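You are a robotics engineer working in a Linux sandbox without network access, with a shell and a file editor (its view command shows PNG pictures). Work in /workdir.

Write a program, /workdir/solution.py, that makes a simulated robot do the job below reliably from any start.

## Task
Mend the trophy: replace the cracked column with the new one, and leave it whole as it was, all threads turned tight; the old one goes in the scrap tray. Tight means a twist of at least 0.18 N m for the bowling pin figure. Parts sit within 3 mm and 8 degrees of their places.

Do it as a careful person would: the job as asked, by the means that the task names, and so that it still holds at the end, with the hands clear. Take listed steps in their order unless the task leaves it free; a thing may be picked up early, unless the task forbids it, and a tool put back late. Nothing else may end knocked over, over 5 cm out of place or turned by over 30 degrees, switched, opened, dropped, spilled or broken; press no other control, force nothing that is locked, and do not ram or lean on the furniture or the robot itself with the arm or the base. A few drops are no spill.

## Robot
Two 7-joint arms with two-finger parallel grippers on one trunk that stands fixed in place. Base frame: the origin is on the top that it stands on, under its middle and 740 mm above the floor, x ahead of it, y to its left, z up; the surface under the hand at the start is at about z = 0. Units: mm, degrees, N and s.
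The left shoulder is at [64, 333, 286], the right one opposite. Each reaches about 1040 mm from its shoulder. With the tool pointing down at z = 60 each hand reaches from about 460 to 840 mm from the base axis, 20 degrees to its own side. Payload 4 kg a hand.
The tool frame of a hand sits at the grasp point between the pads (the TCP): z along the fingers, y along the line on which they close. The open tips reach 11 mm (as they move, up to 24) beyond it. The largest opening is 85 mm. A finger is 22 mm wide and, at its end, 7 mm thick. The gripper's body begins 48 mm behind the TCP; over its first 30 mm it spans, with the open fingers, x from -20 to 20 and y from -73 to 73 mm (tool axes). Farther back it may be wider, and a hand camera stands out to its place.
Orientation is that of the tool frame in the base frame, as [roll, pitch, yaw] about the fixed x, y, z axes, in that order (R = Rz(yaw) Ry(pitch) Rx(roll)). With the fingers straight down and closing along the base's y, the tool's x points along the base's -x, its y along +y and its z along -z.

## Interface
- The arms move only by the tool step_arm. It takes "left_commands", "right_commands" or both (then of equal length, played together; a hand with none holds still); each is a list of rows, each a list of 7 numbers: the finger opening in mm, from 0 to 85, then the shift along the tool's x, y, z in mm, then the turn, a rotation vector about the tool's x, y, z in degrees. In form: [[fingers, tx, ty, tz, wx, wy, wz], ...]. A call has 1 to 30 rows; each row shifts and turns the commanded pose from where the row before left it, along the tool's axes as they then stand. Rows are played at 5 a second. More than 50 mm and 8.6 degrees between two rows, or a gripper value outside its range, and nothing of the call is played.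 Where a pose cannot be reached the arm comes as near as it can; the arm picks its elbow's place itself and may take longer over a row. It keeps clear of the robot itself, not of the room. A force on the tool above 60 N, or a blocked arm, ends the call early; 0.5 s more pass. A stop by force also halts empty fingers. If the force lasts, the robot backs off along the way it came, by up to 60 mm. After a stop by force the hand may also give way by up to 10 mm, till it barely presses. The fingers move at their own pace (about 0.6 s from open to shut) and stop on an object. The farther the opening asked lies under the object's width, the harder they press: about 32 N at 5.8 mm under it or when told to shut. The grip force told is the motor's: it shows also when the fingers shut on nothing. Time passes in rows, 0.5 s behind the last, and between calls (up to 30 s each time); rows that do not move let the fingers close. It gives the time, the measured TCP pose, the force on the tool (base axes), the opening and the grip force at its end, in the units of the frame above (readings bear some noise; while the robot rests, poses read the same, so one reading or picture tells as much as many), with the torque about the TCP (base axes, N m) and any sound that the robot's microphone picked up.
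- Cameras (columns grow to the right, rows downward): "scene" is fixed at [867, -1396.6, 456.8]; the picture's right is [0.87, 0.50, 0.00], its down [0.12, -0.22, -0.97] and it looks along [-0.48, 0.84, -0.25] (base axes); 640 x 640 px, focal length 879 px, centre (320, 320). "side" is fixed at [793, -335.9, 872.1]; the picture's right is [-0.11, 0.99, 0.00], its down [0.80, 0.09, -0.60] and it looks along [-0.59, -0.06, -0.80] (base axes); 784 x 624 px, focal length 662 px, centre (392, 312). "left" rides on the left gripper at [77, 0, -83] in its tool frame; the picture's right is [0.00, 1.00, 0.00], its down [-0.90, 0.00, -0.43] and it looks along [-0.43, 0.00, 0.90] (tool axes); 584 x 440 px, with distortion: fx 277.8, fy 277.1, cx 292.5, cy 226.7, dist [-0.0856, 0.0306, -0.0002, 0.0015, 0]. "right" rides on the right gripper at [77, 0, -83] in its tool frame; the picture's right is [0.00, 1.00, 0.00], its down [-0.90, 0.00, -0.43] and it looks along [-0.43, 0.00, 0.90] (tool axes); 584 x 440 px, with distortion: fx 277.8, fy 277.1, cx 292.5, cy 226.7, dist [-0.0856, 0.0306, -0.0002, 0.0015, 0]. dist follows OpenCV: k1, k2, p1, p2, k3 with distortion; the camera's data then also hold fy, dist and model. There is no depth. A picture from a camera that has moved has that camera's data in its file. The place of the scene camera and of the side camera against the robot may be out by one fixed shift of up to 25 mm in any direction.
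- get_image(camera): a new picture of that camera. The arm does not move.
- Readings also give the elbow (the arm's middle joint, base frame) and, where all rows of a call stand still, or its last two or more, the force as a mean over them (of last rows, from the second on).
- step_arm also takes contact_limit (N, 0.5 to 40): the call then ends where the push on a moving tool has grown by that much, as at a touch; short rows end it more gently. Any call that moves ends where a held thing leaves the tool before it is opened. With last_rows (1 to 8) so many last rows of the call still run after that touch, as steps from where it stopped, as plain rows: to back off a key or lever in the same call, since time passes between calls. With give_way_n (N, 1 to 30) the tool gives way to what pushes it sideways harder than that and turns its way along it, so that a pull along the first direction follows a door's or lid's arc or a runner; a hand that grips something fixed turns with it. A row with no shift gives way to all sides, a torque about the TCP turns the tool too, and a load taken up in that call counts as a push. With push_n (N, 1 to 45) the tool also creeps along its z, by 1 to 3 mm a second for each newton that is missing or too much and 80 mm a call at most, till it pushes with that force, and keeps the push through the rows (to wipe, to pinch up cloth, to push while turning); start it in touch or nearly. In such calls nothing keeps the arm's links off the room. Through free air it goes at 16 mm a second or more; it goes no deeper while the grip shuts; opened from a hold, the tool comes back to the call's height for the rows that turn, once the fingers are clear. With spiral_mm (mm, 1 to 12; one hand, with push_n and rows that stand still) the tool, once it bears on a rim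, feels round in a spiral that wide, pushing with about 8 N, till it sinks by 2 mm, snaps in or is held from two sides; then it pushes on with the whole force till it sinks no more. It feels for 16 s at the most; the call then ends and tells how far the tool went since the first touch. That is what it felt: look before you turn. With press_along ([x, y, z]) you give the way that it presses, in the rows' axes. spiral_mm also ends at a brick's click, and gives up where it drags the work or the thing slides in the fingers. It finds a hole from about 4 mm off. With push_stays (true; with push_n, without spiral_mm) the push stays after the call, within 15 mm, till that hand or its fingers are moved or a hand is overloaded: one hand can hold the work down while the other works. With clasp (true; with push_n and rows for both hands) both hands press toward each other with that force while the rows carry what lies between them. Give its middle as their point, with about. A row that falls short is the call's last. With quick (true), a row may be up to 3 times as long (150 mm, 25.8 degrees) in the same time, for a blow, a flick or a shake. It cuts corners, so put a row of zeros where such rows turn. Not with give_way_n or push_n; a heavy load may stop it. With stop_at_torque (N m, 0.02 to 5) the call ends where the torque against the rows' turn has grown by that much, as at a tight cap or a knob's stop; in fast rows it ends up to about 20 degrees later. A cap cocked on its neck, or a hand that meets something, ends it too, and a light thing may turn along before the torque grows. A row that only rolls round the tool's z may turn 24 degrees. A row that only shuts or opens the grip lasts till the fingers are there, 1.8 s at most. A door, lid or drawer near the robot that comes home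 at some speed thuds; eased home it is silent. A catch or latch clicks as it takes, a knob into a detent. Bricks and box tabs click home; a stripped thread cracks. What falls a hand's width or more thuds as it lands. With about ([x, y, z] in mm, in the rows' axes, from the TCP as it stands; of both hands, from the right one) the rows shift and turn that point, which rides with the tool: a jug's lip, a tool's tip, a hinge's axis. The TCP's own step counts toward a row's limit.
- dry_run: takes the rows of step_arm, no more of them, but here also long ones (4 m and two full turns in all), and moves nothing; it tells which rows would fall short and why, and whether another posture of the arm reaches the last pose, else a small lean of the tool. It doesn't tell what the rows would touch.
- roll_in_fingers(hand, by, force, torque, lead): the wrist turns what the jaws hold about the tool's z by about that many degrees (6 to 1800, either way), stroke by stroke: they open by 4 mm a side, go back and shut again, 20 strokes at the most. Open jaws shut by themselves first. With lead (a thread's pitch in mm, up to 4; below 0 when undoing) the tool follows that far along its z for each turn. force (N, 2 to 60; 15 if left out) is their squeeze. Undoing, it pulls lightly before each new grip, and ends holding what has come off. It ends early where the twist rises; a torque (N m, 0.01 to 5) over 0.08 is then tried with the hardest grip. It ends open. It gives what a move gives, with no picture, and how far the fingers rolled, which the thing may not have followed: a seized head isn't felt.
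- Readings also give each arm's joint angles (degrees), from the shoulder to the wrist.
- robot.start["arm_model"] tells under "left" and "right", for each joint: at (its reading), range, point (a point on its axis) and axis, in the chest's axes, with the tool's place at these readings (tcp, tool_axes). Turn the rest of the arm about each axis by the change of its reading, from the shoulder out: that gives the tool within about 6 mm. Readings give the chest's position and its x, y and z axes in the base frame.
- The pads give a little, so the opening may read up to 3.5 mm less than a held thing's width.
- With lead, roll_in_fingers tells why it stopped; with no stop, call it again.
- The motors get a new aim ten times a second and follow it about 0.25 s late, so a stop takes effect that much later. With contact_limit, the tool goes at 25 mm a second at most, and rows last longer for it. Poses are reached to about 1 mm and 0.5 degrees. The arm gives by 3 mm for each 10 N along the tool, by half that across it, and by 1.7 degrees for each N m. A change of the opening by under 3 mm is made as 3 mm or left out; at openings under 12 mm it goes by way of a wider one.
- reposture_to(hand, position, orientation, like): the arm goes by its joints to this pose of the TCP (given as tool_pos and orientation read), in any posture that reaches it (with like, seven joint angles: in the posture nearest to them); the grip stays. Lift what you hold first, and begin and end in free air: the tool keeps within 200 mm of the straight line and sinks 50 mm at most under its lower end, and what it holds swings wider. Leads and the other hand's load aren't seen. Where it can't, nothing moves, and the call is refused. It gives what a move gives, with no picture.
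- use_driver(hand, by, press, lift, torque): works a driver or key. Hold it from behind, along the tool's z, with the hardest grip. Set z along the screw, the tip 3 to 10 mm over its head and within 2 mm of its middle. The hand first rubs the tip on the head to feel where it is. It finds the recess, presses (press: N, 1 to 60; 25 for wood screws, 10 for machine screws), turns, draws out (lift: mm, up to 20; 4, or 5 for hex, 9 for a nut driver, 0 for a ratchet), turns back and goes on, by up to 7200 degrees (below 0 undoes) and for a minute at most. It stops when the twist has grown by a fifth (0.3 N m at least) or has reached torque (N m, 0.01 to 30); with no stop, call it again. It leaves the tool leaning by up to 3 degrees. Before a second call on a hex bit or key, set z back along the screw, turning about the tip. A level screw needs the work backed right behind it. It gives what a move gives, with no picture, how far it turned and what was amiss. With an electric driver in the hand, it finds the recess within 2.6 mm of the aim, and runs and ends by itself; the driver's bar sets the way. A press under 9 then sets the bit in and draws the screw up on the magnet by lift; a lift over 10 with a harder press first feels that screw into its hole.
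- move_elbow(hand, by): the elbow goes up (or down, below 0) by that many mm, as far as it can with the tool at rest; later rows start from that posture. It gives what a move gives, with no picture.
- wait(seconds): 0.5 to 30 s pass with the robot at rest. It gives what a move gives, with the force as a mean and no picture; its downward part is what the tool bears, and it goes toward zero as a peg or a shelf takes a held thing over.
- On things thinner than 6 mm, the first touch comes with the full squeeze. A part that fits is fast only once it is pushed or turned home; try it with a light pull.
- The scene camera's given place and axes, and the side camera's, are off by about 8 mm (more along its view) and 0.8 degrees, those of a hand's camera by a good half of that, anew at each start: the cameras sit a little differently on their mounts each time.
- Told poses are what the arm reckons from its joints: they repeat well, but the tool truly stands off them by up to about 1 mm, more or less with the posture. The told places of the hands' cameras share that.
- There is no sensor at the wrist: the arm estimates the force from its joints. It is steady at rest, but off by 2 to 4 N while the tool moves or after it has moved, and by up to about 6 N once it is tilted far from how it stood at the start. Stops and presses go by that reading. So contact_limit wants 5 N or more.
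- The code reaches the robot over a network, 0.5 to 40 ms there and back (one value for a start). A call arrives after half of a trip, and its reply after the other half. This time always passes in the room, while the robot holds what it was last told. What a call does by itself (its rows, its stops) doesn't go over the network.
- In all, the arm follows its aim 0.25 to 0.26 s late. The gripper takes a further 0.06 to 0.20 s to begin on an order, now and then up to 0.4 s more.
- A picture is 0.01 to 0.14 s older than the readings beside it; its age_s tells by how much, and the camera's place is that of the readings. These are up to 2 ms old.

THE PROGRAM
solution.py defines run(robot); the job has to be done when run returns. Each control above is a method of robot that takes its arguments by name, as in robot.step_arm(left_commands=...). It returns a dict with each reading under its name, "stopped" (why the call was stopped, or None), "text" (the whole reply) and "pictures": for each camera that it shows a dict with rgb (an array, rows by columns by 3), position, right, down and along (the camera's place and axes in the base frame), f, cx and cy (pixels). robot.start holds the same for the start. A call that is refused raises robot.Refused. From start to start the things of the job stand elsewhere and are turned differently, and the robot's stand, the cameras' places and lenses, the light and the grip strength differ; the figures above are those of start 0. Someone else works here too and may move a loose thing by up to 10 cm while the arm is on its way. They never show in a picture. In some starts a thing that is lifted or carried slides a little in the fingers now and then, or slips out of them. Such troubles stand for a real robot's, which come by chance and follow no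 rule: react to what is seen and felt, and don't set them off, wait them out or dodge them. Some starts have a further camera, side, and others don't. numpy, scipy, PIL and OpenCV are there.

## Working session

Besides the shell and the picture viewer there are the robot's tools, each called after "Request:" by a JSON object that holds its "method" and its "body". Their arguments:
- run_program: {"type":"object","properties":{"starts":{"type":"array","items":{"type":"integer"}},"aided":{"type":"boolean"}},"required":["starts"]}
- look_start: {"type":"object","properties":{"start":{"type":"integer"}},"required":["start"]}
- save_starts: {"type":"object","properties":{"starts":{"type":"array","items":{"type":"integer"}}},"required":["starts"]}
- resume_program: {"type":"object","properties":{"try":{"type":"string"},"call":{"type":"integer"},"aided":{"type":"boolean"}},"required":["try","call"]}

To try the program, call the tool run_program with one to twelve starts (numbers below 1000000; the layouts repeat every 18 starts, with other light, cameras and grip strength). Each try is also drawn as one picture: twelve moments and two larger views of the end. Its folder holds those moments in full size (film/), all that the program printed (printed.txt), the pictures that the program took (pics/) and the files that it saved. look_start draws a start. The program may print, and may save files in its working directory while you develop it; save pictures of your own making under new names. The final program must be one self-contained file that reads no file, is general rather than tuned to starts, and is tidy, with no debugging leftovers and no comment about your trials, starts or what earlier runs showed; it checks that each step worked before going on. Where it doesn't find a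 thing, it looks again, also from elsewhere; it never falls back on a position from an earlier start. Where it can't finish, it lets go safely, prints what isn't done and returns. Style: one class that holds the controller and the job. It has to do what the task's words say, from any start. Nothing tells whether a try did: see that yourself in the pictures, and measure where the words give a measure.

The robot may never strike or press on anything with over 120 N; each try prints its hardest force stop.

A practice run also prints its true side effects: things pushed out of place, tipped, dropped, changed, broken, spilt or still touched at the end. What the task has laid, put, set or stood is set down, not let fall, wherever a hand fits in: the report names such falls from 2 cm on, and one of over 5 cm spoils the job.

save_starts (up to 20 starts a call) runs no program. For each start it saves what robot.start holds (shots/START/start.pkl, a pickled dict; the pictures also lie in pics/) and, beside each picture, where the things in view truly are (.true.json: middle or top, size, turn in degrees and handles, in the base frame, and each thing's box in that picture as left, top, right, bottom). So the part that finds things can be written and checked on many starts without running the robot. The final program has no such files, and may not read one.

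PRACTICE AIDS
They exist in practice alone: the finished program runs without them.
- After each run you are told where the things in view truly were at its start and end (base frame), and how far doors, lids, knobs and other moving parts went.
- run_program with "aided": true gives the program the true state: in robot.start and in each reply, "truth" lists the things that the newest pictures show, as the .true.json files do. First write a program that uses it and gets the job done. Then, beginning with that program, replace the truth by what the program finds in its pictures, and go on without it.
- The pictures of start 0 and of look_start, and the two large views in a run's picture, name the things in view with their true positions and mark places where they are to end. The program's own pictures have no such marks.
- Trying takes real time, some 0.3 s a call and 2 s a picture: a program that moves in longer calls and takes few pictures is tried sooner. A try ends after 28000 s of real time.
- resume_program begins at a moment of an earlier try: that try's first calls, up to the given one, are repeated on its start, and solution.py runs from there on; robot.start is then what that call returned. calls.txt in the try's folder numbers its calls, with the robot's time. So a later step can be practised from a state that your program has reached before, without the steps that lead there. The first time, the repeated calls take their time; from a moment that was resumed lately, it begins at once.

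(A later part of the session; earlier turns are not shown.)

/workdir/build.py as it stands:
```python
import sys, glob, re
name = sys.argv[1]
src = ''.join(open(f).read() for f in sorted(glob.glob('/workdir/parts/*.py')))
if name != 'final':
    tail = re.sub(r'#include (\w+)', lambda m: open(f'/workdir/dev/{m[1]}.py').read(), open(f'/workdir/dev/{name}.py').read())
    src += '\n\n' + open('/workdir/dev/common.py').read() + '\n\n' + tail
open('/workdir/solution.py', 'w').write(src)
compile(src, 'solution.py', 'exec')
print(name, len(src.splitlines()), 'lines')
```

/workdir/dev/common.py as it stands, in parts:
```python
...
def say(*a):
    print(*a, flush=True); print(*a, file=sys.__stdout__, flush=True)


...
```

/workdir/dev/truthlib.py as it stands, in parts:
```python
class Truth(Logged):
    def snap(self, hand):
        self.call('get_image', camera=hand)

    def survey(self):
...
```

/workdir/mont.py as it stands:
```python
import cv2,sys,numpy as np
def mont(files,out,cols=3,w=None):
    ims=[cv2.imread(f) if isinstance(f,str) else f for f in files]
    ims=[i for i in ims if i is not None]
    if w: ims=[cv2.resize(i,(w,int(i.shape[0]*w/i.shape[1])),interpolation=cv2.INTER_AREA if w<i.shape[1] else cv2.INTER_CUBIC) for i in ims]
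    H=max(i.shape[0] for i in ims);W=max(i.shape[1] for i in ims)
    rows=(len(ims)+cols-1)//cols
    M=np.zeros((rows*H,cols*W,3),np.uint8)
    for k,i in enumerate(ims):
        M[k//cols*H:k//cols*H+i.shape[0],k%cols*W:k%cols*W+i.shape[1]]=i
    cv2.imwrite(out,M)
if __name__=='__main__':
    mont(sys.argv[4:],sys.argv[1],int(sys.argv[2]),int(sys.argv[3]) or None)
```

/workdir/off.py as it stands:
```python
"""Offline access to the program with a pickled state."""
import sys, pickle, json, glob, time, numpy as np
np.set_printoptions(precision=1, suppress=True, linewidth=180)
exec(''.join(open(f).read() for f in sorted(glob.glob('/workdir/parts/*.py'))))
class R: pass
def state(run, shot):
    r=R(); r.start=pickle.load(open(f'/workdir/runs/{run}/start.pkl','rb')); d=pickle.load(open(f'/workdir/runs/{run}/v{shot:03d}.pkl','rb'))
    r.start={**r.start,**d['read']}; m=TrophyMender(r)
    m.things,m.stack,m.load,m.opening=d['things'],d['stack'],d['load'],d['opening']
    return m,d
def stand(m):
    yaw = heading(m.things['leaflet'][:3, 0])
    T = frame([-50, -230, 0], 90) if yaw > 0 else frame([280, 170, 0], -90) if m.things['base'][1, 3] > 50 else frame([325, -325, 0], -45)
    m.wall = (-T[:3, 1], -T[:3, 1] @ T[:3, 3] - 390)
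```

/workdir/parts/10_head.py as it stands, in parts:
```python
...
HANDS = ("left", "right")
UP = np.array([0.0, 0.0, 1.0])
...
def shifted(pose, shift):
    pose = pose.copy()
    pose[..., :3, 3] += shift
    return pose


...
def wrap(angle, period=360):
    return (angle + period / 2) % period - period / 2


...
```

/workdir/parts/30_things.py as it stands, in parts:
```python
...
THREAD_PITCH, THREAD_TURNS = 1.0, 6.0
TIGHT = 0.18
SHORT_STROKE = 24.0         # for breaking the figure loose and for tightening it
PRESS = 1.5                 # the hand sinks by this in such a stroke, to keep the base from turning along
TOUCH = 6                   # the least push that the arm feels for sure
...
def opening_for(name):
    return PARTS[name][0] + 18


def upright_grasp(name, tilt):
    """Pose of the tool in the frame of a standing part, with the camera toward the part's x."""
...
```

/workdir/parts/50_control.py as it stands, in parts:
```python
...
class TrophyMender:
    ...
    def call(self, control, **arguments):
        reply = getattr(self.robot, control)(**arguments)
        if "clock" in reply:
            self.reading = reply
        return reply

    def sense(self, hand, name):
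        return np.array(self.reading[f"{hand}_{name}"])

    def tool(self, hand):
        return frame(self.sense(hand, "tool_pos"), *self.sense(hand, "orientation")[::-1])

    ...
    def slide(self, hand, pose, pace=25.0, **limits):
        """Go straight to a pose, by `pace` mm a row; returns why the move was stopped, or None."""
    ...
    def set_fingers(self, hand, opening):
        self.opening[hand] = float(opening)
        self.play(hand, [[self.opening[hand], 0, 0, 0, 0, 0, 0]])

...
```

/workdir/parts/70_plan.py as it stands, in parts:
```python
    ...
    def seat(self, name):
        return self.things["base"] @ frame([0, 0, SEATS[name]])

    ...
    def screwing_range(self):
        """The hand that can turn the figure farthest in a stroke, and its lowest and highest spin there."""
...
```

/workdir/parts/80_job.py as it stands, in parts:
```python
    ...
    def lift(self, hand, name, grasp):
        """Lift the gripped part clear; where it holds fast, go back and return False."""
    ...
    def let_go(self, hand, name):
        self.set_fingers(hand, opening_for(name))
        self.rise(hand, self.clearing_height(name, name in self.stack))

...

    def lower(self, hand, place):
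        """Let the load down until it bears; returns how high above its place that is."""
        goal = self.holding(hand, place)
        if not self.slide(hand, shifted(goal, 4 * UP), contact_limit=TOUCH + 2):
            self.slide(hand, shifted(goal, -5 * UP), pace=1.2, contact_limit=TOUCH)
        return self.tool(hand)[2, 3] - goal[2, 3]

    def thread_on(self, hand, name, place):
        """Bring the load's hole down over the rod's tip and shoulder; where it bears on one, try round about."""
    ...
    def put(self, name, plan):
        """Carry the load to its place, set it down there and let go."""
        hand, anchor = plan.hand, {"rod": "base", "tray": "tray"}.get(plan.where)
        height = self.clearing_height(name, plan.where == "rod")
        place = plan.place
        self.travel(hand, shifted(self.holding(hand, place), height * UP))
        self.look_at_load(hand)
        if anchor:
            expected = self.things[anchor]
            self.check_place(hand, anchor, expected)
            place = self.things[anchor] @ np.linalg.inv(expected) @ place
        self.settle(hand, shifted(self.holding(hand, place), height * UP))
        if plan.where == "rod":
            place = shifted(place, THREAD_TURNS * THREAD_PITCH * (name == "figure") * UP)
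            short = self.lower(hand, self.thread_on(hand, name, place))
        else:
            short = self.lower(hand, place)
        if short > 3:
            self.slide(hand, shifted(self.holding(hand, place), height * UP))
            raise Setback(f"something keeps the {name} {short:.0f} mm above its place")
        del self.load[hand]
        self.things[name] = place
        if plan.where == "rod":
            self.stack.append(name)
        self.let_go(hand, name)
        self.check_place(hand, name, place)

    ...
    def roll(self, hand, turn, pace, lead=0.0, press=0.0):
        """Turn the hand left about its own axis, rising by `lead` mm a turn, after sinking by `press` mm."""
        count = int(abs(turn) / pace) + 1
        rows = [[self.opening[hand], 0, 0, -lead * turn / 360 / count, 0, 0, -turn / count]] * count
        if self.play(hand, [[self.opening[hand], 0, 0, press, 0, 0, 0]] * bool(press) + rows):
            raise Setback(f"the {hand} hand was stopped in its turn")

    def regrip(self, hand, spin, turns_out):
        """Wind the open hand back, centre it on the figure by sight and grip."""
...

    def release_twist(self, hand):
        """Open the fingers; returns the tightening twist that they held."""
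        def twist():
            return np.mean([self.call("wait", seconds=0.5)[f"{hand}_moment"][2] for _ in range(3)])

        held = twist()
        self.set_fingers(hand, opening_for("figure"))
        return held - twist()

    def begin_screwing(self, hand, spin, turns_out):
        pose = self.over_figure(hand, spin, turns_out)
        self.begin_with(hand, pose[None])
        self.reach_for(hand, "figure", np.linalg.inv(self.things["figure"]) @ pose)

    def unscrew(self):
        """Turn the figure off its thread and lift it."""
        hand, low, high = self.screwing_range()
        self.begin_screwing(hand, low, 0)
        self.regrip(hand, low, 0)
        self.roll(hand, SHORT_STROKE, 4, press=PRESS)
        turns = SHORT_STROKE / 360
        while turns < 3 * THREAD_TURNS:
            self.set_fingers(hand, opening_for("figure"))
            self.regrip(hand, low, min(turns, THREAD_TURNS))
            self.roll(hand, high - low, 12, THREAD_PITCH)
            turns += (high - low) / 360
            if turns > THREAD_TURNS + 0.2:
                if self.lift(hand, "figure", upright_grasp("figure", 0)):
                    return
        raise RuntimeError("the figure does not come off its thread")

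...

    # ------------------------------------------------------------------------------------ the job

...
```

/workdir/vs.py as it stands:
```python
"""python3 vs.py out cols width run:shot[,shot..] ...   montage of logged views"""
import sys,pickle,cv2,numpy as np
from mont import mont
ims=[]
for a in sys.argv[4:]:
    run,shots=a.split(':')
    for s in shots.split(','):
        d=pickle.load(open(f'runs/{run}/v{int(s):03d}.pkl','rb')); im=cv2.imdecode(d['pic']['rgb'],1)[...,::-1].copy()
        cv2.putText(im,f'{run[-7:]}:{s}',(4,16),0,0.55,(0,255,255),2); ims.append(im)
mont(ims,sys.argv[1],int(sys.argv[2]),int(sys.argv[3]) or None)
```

```bash
cd /workdir && python3 vs.py v/a.png 3 440 014_start25:21,22,37 014_start27:21,22,29 014_start22:38,43,30; grep -A12 "PLAN figure aside" runs/014_start25/log.txt | cut -c1-150 | head -5;  grep -B8 "PLAN figure aside" runs/014_start25/log.txt | cut -c1-150; grep -A14 "in hand figure True off .0.3 2.6" runs/014_start25/log.txt | cut -c1-150
```

```text
PLAN figure aside left 0 aside [205.  -5.   0.]
  #93 step_a l n19  t164/346 [203.7  -5.6 139.2] st [ 6.7 -0.2] F [ 0.8 -0.4 -1.2] Mz -0.02 gap 25.6 29.9 elb 84 
  #94 get_im l n0  v022
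   in hand figure True off [0.3 2.6 4.8] tilt 6
  #95 step_a l n1  t165/347 [203.9  -7.9 135.8] st [ 7.  -0.1] F [ 0.5 -0.8 -0.9] Mz -0.04 gap 25.6 30.0 elb 85 
  #84 step_a l n21  t142/305 [179.2 210.  216.1] st [124.7  -0.1] F [ 0.6 -0.2  2.4] Mz -0.14 gap 26.0 28.8 elb 44 
  #85 step_a l n1  t144/308 [179.1 210.  215. ] st [124.6  -0.1] F [ 0.  -0.1 -0.7] Mz -0.06 gap 45.2 0.0 elb 43 
  #86 step_a l n21  t148/312 [178.9 209.9 214.8] st [-125.2    0.2] F [ 0.8 -0.5 -0.3] Mz -0.12 gap 45.2 0.1 elb 48 
  #87 get_im l n0  v021
  #88 step_a l n1  t149/316 [179.1 209.5 215.3] st [-125.1    0.2] F [ 0.5 -0.6 -0.7] Mz -0.08 gap 26.0 29.9 elb 48 
  #89 step_a l n21  t154/334 [179.4 210.  215.8] st [125.   -0.3] F [-0.3 -0.4 -0.4] Mz -0.14 gap 26.0 29.4 elb 39 
  #90 step_a l n6 contact_limit=6 t156/338 [179.3 210.1 223.4] st [124.9  -0.3] F [ 1.  -1.  -1.2] Mz -0.2 gap 26.0 29.6 elb 42 
  #91 step_a l n4 contact_limit=8 t160/341 [179.1 210.4 304.8] st [124.8  -0.3] F [-0.1 -0.5 -1.3] Mz -0.22 gap 26.0 29.5 elb 62 
PLAN figure aside left 0 aside [205.  -5.   0.]
   in hand figure True off [0.3 2.6 4.8] tilt 6
  #95 step_a l n1  t165/347 [203.9  -7.9 135.8] st [ 7.  -0.1] F [ 0.5 -0.8 -0.9] Mz -0.04 gap 25.6 30.0 elb 85 
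  #96 step_a l n4 contact_limit=8 t169/352 [204.6  -7.1  49.4] st [6.3 0.2] F [ 0.4 -0.2 -1.1] Mz 0.03 gap 25.6 29.4 elb 82 
  #97 step_a l n8 contact_limit=6 t170/354 [204.5  -7.2  47.3] st [6.6 0.2] F [ 0.6  0.1 -0.6] Mz -0.04 gap 25.6 30.0 elb 80 {'stopped': "stopped in r
  #98 step_a l n1  t172/355 [204.5  -7.2  47.2] st [6.6 0.2] F [ 0.7 -0.1 -0.8] Mz -0.04 gap 45.2 0.1 elb 80 
  #99 step_a l n4  t173/355 [204.7  -7.4 138.5] st [6.6 0. ] F [ 0.3 -0.4 -1.3] Mz -0.06 gap 45.2 0.1 elb 82 
  #100 get_im l n0  v023
PLAN riser aside right 0 aside [305. 320.   0.]
  #102 step_a l n22  t179/361 [-285.1  127.8  401.9] st [-0.2 -0.2] F [ 0.9 -0.4 -0.4] Mz -0.08 gap 45.2 0.0 elb 189 
  #103 move_e l n0 by=65.38343757047892 t181/363 [-285.   128.3  401.8] st [-0.1  0. ] F [ 0.1  0.  -0.8] Mz -0.1 gap 45.2 0.2 elb 60 
  #105 step_a r n11  t184/365 [177.3 209.6 338.6] st [-109.7    0.2] F [ 0.3 -0.9 -0.1] Mz 0.14 gap 85.2 0.1 elb 52 
  #106 get_im r n0  v024
  #108 step_a r n15  t188/369 [178.2 209.9 340. ] st [0.3 0.2] F [ 0.9  0.  -0.9] Mz 0.06 gap 85.2 0.0 elb 98 
  #109 move_e r n0 by=34.87367112658967 t190/370 [178.  210.  339.8] st [0.1 0.1] F [ 1.3 -1.2 -0.7] Mz 0.16 gap 85.2 0.0 elb 47 
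  #110 get_im r n0  v025
```

View /workdir/v/a.png

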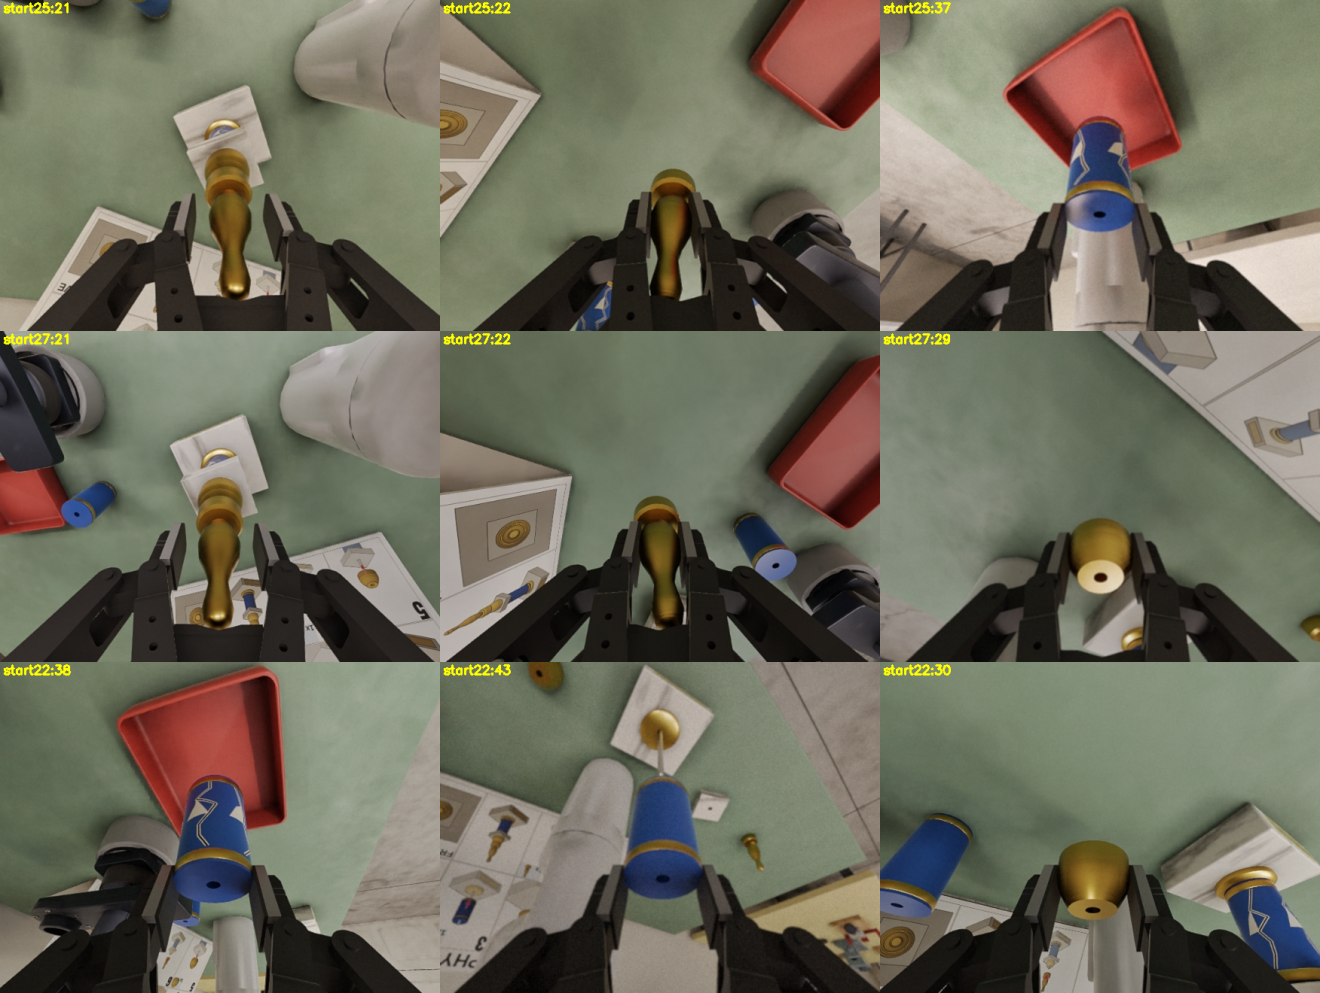

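```bash
cd /workdir && for s in 014_start22 014_start25 014_start27 011_start15; do grep "stack figure" runs/$s/log.txt | tail -1; done
```

```text
   stack figure [198.0, -332.0, 213.0] 0 155.0 base [198.0, -332.0, 86.0] 102.0
   stack figure [178.0, 209.0, 213.0] 0 95.0 base [178.0, 209.0, 86.0] -151.0
   stack figure [125.0, 193.0, 213.0] 0 -104.0 base [126.0, 193.0, 86.0] -78.0
   stack figure [288.0, -285.0, 213.0] 0 -99.0 base [288.0, -285.0, 86.0] -82.0
```

```bash
cd /workdir && python3 - <<'EOF'
p='parts/80_job.py'; s=open(p).read()
a=s.index("    def release_twist("); b=s.index("    def begin_screwing(")
s=s[:a]+s[b:]
a=s.index("    def unscrew("); b=s.index("    # ------------------------------------------------------------------------------------ the job")
s=s[:a]+'''    def stroke(self, hand, spin, turn, turns_out, pace=12):
        """Grip the figure at a spin and turn it, pressing down a little so that the base stays put."""
        self.regrip(hand, spin, turns_out)
        self.roll(hand, turn, pace, THREAD_PITCH, PRESS)

    def unscrew(self):
        """Turn the figure off its thread and lift it."""
        hand, low, high = self.screwing_range()
        self.begin_screwing(hand, low, 0)
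        self.stroke(hand, low, 24, 0, pace=4)
        for turns in np.arange(24, 3 * 360 * THREAD_TURNS, high - low) / 360:
            self.set_fingers(hand, opening_for("figure"))
            self.stroke(hand, low, high - low, min(turns, THREAD_TURNS))
            if turns + (high - low) / 360 > THREAD_TURNS + 0.2 and self.lift(hand, "figure", upright_grasp("figure", 0)):
                return
        raise RuntimeError("the figure does not come off its thread")

    def screw(self):
        """Turn the figure down its thread in long strokes, and then tight."""
        hand, low, high = self.screwing_range()
        self.begin_screwing(hand, high, THREAD_TURNS)
        free_turns = THREAD_TURNS - 0.15
        count = int(360 * free_turns / (high - low)) + 1
        for done in np.arange(count) / count * free_turns:
            self.stroke(hand, high, -360 * free_turns / count, THREAD_TURNS - done)
            self.set_fingers(hand, opening_for("figure"))
        self.things["figure"] = self.seat("figure")
        self.tighten(hand, (low + high) / 2)
        self.let_go(hand, "figure")

    def tighten(self, hand, spin):
        """Roll the figure on until the twist is reached, and test it with a short stroke of the whole hand."""
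        for _ in range(12):
            self.regrip(hand, spin, 0)
            reply = self.call("roll_in_fingers", hand=hand, by=120, force=20, torque=TWIST_AIM, lead=THREAD_PITCH)
            self.aim[hand] = self.tool(hand)
            self.set_fingers(hand, opening_for("figure"))
            if reply["stopped"]:
                self.stroke(hand, spin, -8, 0, pace=4)
                twist = self.sense(hand, "moment")[2]
                self.set_fingers(hand, opening_for("figure"))
                if twist - self.sense(hand, "moment")[2] > TIGHT:
                    return
        raise RuntimeError("the figure does not get tight")

'''+s[b:]
s=s.replace('''        if not self.slide(hand, shifted(goal, 4 * UP), contact_limit=TOUCH + 2):
            self.slide(hand, shifted(goal, -5 * UP), pace=1.2, contact_limit=TOUCH)
        return self.tool(hand)[2, 3] - goal[2, 3]
''','''        for _ in range(5 if on_rod else 1):
            if self.tool(hand)[2, 3] < goal[2, 3] + 8 or not self.slide(hand, shifted(goal, 5 * UP), contact_limit=TOUCH + 2):
                self.slide(hand, shifted(goal, -5 * UP), pace=1.2, contact_limit=TOUCH)
            short = self.tool(hand)[2, 3] - goal[2, 3]
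            if short < 2.5 or not on_rod:
                break
            sideways = np.clip(self.sense(hand, "wrist_force") * [0.35, 0.35, 0], -1.2, 1.2)
            self.slide(hand, shifted(self.aim[hand], sideways + 2 * UP))
            goal = shifted(goal, sideways)
        return short
''').replace('''    def lower(self, hand, place):
        """Let the load down until it bears; returns how high above its place that is."""''','''    def lower(self, hand, place, on_rod):
        """Let the load down until it bears, yielding to the rod where it binds; returns how high it stays."""''')
s=s.replace('''            short = self.lower(hand, self.thread_on(hand, name, place))
        else:
            short = self.lower(hand, place)
''','''            place = self.thread_on(hand, name, place)
        short = self.lower(hand, place, plan.where == "rod")
''')
open(p,'w').write(s)
p='parts/30_things.py'; s=open(p).read()
s=s.replace("TIGHT = 0.18\n","TIGHT, TWIST_AIM = 0.18, 0.26\n")
s=s.replace("SHORT_STROKE = 24.0         # for breaking the figure loose and for tightening it\n","").replace("PRESS = 1.5                 # the hand sinks by this in such a stroke, to keep the base from turning along","PRESS = 1.5                 # the hand sinks by this for a stroke, to keep the base from turning along")
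open(p,'w').write(s)
EOF
cat > dev/exp_torque.py <<'EOF'
#include truthlib
def run(robot):
    m = Truth(robot); m.survey(); m.calibrated = set(HANDS)
    hand, low, high = m.screwing_range(); m.begin_screwing(hand, 0, 0)
    def rel(): m.snap(hand); return f"{wrap(m.raw['figure']['yaw'] - m.raw['base']['yaw']):.0f}/{m.raw['base']['yaw']:.0f}"
    out = [rel()]
    for cycle in range(3):
        m.stroke(hand, 0, 60, 0, 6); g = m.sense(hand, 'grip_force'); m.set_fingers(hand, 45); out += ['| loose', rel()]
        for k in range(2 if cycle == 0 else 1):
            m.regrip(hand, 0, 0)
            r = m.call('roll_in_fingers', hand=hand, by=120, force=20, torque=TWIST_AIM, lead=1); m.aim[hand] = m.tool(hand); m.set_fingers(hand, 45)
            out += ['rif', rel(), r.get('fingers rolled'), (r['stopped'] or '')[-12:]]
        m.stroke(hand, 0, -8, 0, 4); a, s = m.sense(hand, 'moment')[2], m.state(hand)[3]; m.set_fingers(hand, 45)
        out += ['own', rel(), f"{a - m.sense(hand, 'moment')[2]:.2f} {s - m.state(hand)[3]:.1f}"]
    say('grip', g, *out)
EOF
python3 build.py exp_torque
```

```text
exp_torque 1022 lines
```

Request:
{"method": "run_program", "body": {"starts": [27,20,21,23,24,26,28,29], "aided": true}}

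```text
start 27: the program crashed; ended at 54 s after 41 calls; force stops 0; side effects: none; picture: runs/015_start27/film.png
truly, at the start (base frame, mm): trophy base middle [124.0, 194.0, 86.0], turned -80.0 degrees; column ring middle [124.0, 194.0, 38.0], turned -80.0 degrees; column middle [145.0, -6.0, 38.0], turned 46.0 degrees; marble tier middle [124.0, 194.0, 125.0], turned -80.0 degrees; trophy riser middle [124.0, 194.0, 147.0], turned -80.0 degrees; bowling pin figure middle [124.0, 194.0, 207.0], turned -80.0 degrees; cracked column middle [124.0, 194.0, 79.0], turned -80.0 degrees; scrap tray top [120.0, -140.0, 4.0], turned -90.0 degrees; trophy leaflet middle [427.0, 268.0, 133.0], turned -79.0 degrees
truly, at the end (base frame, mm): trophy base middle [124.0, 193.0, 86.0], turned -113.0 degrees; column ring middle [124.0, 193.0, 38.0], turned -113.0 degrees; column middle [145.0, -6.0, 38.0], turned 46.0 degrees; marble tier middle [124.0, 193.0, 125.0], turned -113.0 degrees; trophy riser middle [124.0, 193.0, 147.0], turned -113.0 degrees; bowling pin figure middle [124.0, 193.0, 207.0], turned -133.0 degrees; cracked column middle [124.0, 193.0, 79.0], turned -113.0 degrees; scrap tray top [120.0, -140.0, 4.0], turned -90.0 degrees; trophy leaflet middle [427.0, 268.0, 133.0], turned -79.0 degrees; scrap tray middle [120.0, -140.0, 18.0], turned -90.0 degrees
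Traceback (most recent call last):
  File "solution.py", line 1017, in run
    m.regrip(hand, 0, 0)
    ~~~~~~~~^^^^^^^^^^^^
  File "solution.py", line 792, in regrip
    self.check_place(hand, "base", self.things["base"])
    ~~~~~~~~~~~~~~~~^^^^^^^^^^^^^^^^^^^^^^^^^^^^^^^^^^^
  File "solution.py", line 659, in check_place
    raise Setback(f"the {name} has been moved")
<run_path>.Setback: the base has been moved

start 20: the program ran to its end; ended at 136 s after 91 calls; force stops 0; side effects: none; picture: runs/015_start20/film.png
truly, at the start (base frame, mm): trophy base middle [269.0, -378.0, 86.0], turned -69.0 degrees; column ring middle [269.0, -378.0, 38.0], turned -69.0 degrees; column middle [192.0, -273.0, 38.0], turned 84.0 degrees; marble tier middle [269.0, -378.0, 125.0], turned -69.0 degrees; trophy riser middle [269.0, -378.0, 147.0], turned -69.0 degrees; bowling pin figure middle [269.0, -378.0, 207.0], turned -69.0 degrees; cracked column middle [269.0, -378.0, 79.0], turned -69.0 degrees; scrap tray top [415.0, -508.0, 4.0], turned -44.0 degrees; trophy leaflet middle [357.0, -131.0, 133.0], turned -53.0 degrees; scrap tray middle [415.0, -508.0, 18.0], turned -44.0 degrees
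truly, at the end (base frame, mm): trophy base middle [268.0, -378.0, 86.0], turned -69.0 degrees; column ring middle [269.0, -378.0, 38.0], turned -69.0 degrees; column middle [192.0, -273.0, 38.0], turned 84.0 degrees; marble tier middle [269.0, -378.0, 125.0], turned -69.0 degrees; trophy riser middle [269.0, -378.0, 147.0], turned -69.0 degrees; bowling pin figure middle [268.0, -378.0, 207.0], turned -85.0 degrees; cracked column middle [269.0, -378.0, 79.0], turned -69.0 degrees; scrap tray top [415.0, -508.0, 4.0], turned -44.0 degrees; scrap tray middle [415.0, -508.0, 18.0], turned -44.0 degrees; trophy leaflet middle [357.0, -131.0, 133.0], turned -53.0 degrees
grip 36.3 0/-69 | loose 60/-69 rif -12/-69 67.0 ue asked for rif -13/-69 0.0 ue asked for own -16/-69 0.37 1.0 | loose 43/-69 rif -10/-69 41.0 ue asked for own -16/-69 0.35 1.0 | loose 44/-69 rif -9/-69 42.0 ue asked for own -16/-69 0.47 1.0

start 21: the program ran to its end; ended at 135 s after 93 calls; force stops 0; side effects: none; picture: runs/015_start21/film.png
truly, at the start (base frame, mm): trophy base middle [163.0, -233.0, 86.0], turned -70.0 degrees; column ring middle [163.0, -233.0, 38.0], turned -70.0 degrees; column middle [253.0, -390.0, 38.0], turned -173.0 degrees; marble tier middle [163.0, -233.0, 125.0], turned -70.0 degrees; trophy riser middle [163.0, -233.0, 147.0], turned -70.0 degrees; bowling pin figure middle [163.0, -233.0, 207.0], turned -70.0 degrees; cracked column middle [163.0, -233.0, 79.0], turned -70.0 degrees; scrap tray top [396.0, -509.0, 4.0], turned -45.0 degrees; trophy leaflet middle [345.0, -13.0, 133.0], turned -28.0 degrees; scrap tray middle [396.0, -509.0, 18.0], turned -45.0 degrees
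truly, at the end (base frame, mm): trophy base middle [163.0, -233.0, 86.0], turned -70.0 degrees; column ring middle [163.0, -233.0, 38.0], turned -70.0 degrees; column middle [253.0, -390.0, 38.0], turned -173.0 degrees; marble tier middle [163.0, -233.0, 125.0], turned -70.0 degrees; trophy riser middle [163.0, -233.0, 147.0], turned -70.0 degrees; bowling pin figure middle [163.0, -233.0, 207.0], turned -79.0 degrees; cracked column middle [163.0, -233.0, 79.0], turned -70.0 degrees; scrap tray top [396.0, -509.0, 4.0], turned -45.0 degrees; trophy leaflet middle [345.0, -13.0, 133.0], turned -28.0 degrees; scrap tray middle [396.0, -509.0, 18.0], turned -45.0 degrees
grip 29.7 0/-70 | loose 60/-70 rif -13/-70 67.0 ue asked for rif -7/-70 0.0 ue asked for own -10/-70 0.41 1.0 | loose 50/-70 rif -7/-70 41.0 ue asked for own -10/-70 0.24 0.5 | loose 50/-70 rif -7/-70 41.0 ue asked for own -9/-70 0.32 0.1

start 23: the program ran to its end; ended at 126 s after 89 calls; force stops 0; side effects: none; picture: runs/015_start23/film.png
truly, at the start (base frame, mm): trophy base middle [185.0, -232.0, 86.0], turned -2.0 degrees; column ring middle [185.0, -232.0, 38.0], turned -2.0 degrees; column middle [378.0, -344.0, 38.0], turned -81.0 degrees; marble tier middle [185.0, -232.0, 125.0], turned -2.0 degrees; trophy riser middle [185.0, -232.0, 147.0], turned -2.0 degrees; bowling pin figure middle [185.0, -232.0, 207.0], turned -2.0 degrees; cracked column middle [185.0, -232.0, 79.0], turned -2.0 degrees; scrap tray top [467.0, -580.0, 4.0], turned -45.0 degrees; trophy leaflet middle [382.0, -126.0, 133.0], turned -43.0 degrees; scrap tray middle [467.0, -580.0, 18.0], turned -45.0 degrees
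truly, at the end (base frame, mm): trophy base middle [185.0, -232.0, 86.0], turned -2.0 degrees; column ring middle [185.0, -232.0, 38.0], turned -2.0 degrees; column middle [378.0, -344.0, 38.0], turned -81.0 degrees; marble tier middle [185.0, -232.0, 125.0], turned -2.0 degrees; trophy riser middle [185.0, -232.0, 147.0], turned -2.0 degrees; bowling pin figure middle [185.0, -232.0, 207.0], turned -14.0 degrees; cracked column middle [185.0, -232.0, 79.0], turned -2.0 degrees; scrap tray top [467.0, -580.0, 4.0], turned -45.0 degrees; trophy leaflet middle [382.0, -126.0, 133.0], turned -43.0 degrees
grip 38.8 0/-2 | loose 60/-2 rif -17/-2 120.0  rif -16/-2 0.0 ue asked for own -17/-2 0.33 0.9 | loose 32/-2 rif -10/-2 31.0 ue asked for own -12/-2 0.38 0.7 | loose 48/-2 rif -7/-2 42.0 ue asked for own -12/-2 0.23 0.7

start 24: the program ran to its end; ended at 140 s after 94 calls; force stops 0; side effects: none; picture: runs/015_start24/film.png
truly, at the start (base frame, mm): trophy base middle [194.0, -59.0, 86.0], turned 175.0 degrees; column ring middle [194.0, -59.0, 38.0], turned 175.0 degrees; column middle [155.0, -179.0, 38.0], turned 67.0 degrees; marble tier middle [194.0, -59.0, 125.0], turned 175.0 degrees; trophy riser middle [194.0, -59.0, 147.0], turned 175.0 degrees; bowling pin figure middle [194.0, -59.0, 207.0], turned 175.0 degrees; cracked column middle [194.0, -59.0, 79.0], turned 175.0 degrees; scrap tray top [130.0, 190.0, 4.0], turned 90.0 degrees; scrap tray middle [130.0, 190.0, 18.0], turned 90.0 degrees
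truly, at the end (base frame, mm): trophy base middle [195.0, -59.0, 86.0], turned 176.0 degrees; column ring middle [195.0, -59.0, 38.0], turned 176.0 degrees; column middle [155.0, -179.0, 38.0], turned 67.0 degrees; marble tier middle [195.0, -59.0, 125.0], turned 176.0 degrees; trophy riser middle [194.0, -59.0, 147.0], turned 175.0 degrees; bowling pin figure middle [195.0, -59.0, 207.0], turned 163.0 degrees; cracked column middle [195.0, -59.0, 79.0], turned 176.0 degrees; scrap tray top [130.0, 190.0, 4.0], turned 90.0 degrees; scrap tray middle [130.0, 190.0, 18.0], turned 90.0 degrees; trophy leaflet middle [-190.0, -154.0, 133.0], turned 90.0 degrees
grip 37.0 0/175 | loose 60/175 rif -17/176 67.0 ue asked for rif -10/176 0.0 ue asked for own -12/175 0.41 0.9 | loose 44/176 rif -8/176 41.0 ue asked for own -12/176 0.35 0.5 | loose 47/176 rif -10/176 42.0 ue asked for own -13/176 0.23 0.9

start 26: the program ran to its end; ended at 133 s after 91 calls; force stops 0; side effects: none; picture: runs/015_start26/film.png
truly, at the start (base frame, mm): trophy base middle [186.0, 169.0, 86.0], turned -104.0 degrees; column ring middle [186.0, 169.0, 38.0], turned -104.0 degrees; column middle [25.0, 163.0, 38.0], turned -174.0 degrees; marble tier middle [186.0, 169.0, 125.0], turned -104.0 degrees; trophy riser middle [186.0, 169.0, 147.0], turned -104.0 degrees; bowling pin figure middle [186.0, 169.0, 207.0], turned -104.0 degrees; cracked column middle [186.0, 169.0, 79.0], turned -104.0 degrees; scrap tray top [70.0, -190.0, 4.0], turned -90.0 degrees; trophy leaflet middle [415.0, 282.0, 133.0], turned -99.0 degrees
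truly, at the end (base frame, mm): trophy base middle [186.0, 169.0, 86.0], turned -105.0 degrees; column ring middle [186.0, 169.0, 38.0], turned -105.0 degrees; column middle [25.0, 163.0, 38.0], turned -174.0 degrees; marble tier middle [186.0, 169.0, 125.0], turned -105.0 degrees; trophy riser middle [186.0, 169.0, 147.0], turned -105.0 degrees; bowling pin figure middle [186.0, 169.0, 207.0], turned -120.0 degrees; cracked column middle [186.0, 169.0, 79.0], turned -105.0 degrees; scrap tray top [70.0, -190.0, 4.0], turned -90.0 degrees; trophy leaflet middle [415.0, 282.0, 133.0], turned -99.0 degrees; scrap tray middle [70.0, -190.0, 18.0], turned -90.0 degrees
grip 40.9 0/-104 | loose 59/-104 rif -20/-104 67.0 ue asked for rif -15/-104 1.0 ue asked for own -16/-105 0.43 0.0 | loose 44/-105 rif -8/-105 41.0 ue asked for own -15/-105 0.44 1.0 | loose 45/-105 rif -8/-105 41.0 ue asked for own -15/-105 0.39 1.2

start 28: the program ran to its end; ended at 135 s after 91 calls; force stops 0; side effects: none; picture: runs/015_start28/film.png
truly, at the start (base frame, mm): trophy base middle [235.0, -156.0, 86.0], turned -87.0 degrees; column ring middle [235.0, -156.0, 38.0], turned -87.0 degrees; column middle [295.0, -409.0, 38.0], turned -94.0 degrees; marble tier middle [235.0, -156.0, 125.0], turned -87.0 degrees; trophy riser middle [235.0, -156.0, 147.0], turned -87.0 degrees; bowling pin figure middle [235.0, -156.0, 207.0], turned -87.0 degrees; cracked column middle [235.0, -156.0, 79.0], turned -87.0 degrees; scrap tray top [396.0, -509.0, 4.0], turned -45.0 degrees; trophy leaflet middle [451.0, -49.0, 133.0], turned -48.0 degrees; scrap tray middle [396.0, -509.0, 18.0], turned -45.0 degrees
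truly, at the end (base frame, mm): trophy base middle [235.0, -156.0, 86.0], turned -88.0 degrees; column ring middle [235.0, -156.0, 38.0], turned -88.0 degrees; column middle [295.0, -409.0, 38.0], turned -94.0 degrees; marble tier middle [235.0, -156.0, 125.0], turned -88.0 degrees; trophy riser middle [235.0, -156.0, 147.0], turned -88.0 degrees; bowling pin figure middle [235.0, -156.0, 207.0], turned -97.0 degrees; cracked column middle [235.0, -156.0, 79.0], turned -88.0 degrees; scrap tray top [396.0, -509.0, 4.0], turned -45.0 degrees; trophy leaflet middle [451.0, -49.0, 133.0], turned -48.0 degrees; scrap tray middle [396.0, -509.0, 18.0], turned -45.0 degrees
grip 29.5 0/-87 | loose 59/-87 rif -13/-88 67.0 ue asked for rif -10/-88 1.0 ue asked for own -10/-88 0.28 1.1 | loose 50/-88 rif -7/-88 41.0 ue asked for own -10/-88 0.39 1.1 | loose 50/-88 rif -7/-88 41.0 ue asked for own -9/-88 0.34 0.0

start 29: the program ran to its end; ended at 137 s after 94 calls; force stops 0; side effects: none; picture: runs/015_start29/film.png
truly, at the start (base frame, mm): trophy base middle [211.0, -182.0, 86.0], turned -88.0 degrees; column ring middle [211.0, -182.0, 38.0], turned -88.0 degrees; column middle [2.0, -149.0, 38.0], turned -93.0 degrees; marble tier middle [211.0, -182.0, 125.0], turned -88.0 degrees; trophy riser middle [211.0, -182.0, 147.0], turned -88.0 degrees; bowling pin figure middle [211.0, -182.0, 207.0], turned -88.0 degrees; cracked column middle [211.0, -182.0, 79.0], turned -88.0 degrees; scrap tray top [325.0, -438.0, 4.0], turned -45.0 degrees; trophy leaflet middle [258.0, 81.0, 133.0], turned -41.0 degrees; scrap tray middle [325.0, -438.0, 18.0], turned -45.0 degrees
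truly, at the end (base frame, mm): trophy base middle [211.0, -182.0, 86.0], turned -87.0 degrees; column ring middle [211.0, -182.0, 38.0], turned -87.0 degrees; column middle [2.0, -149.0, 38.0], turned -93.0 degrees; marble tier middle [211.0, -182.0, 125.0], turned -87.0 degrees; trophy riser middle [211.0, -182.0, 147.0], turned -87.0 degrees; bowling pin figure middle [211.0, -182.0, 207.0], turned -102.0 degrees; cracked column middle [211.0, -182.0, 79.0], turned -87.0 degrees; scrap tray top [325.0, -438.0, 4.0], turned -45.0 degrees; trophy leaflet middle [258.0, 81.0, 133.0], turned -41.0 degrees; scrap tray middle [325.0, -438.0, 18.0], turned -45.0 degrees
grip 38.6 0/-88 | loose 60/-88 rif -12/-87 66.0 ue asked for rif -13/-87 0.0 ue asked for own -15/-87 0.39 0.2 | loose 45/-87 rif -9/-87 41.0 ue asked for own -15/-87 0.39 0.0 | loose 45/-87 rif -9/-87 41.0 ue asked for own -15/-87 0.39 1.1
```

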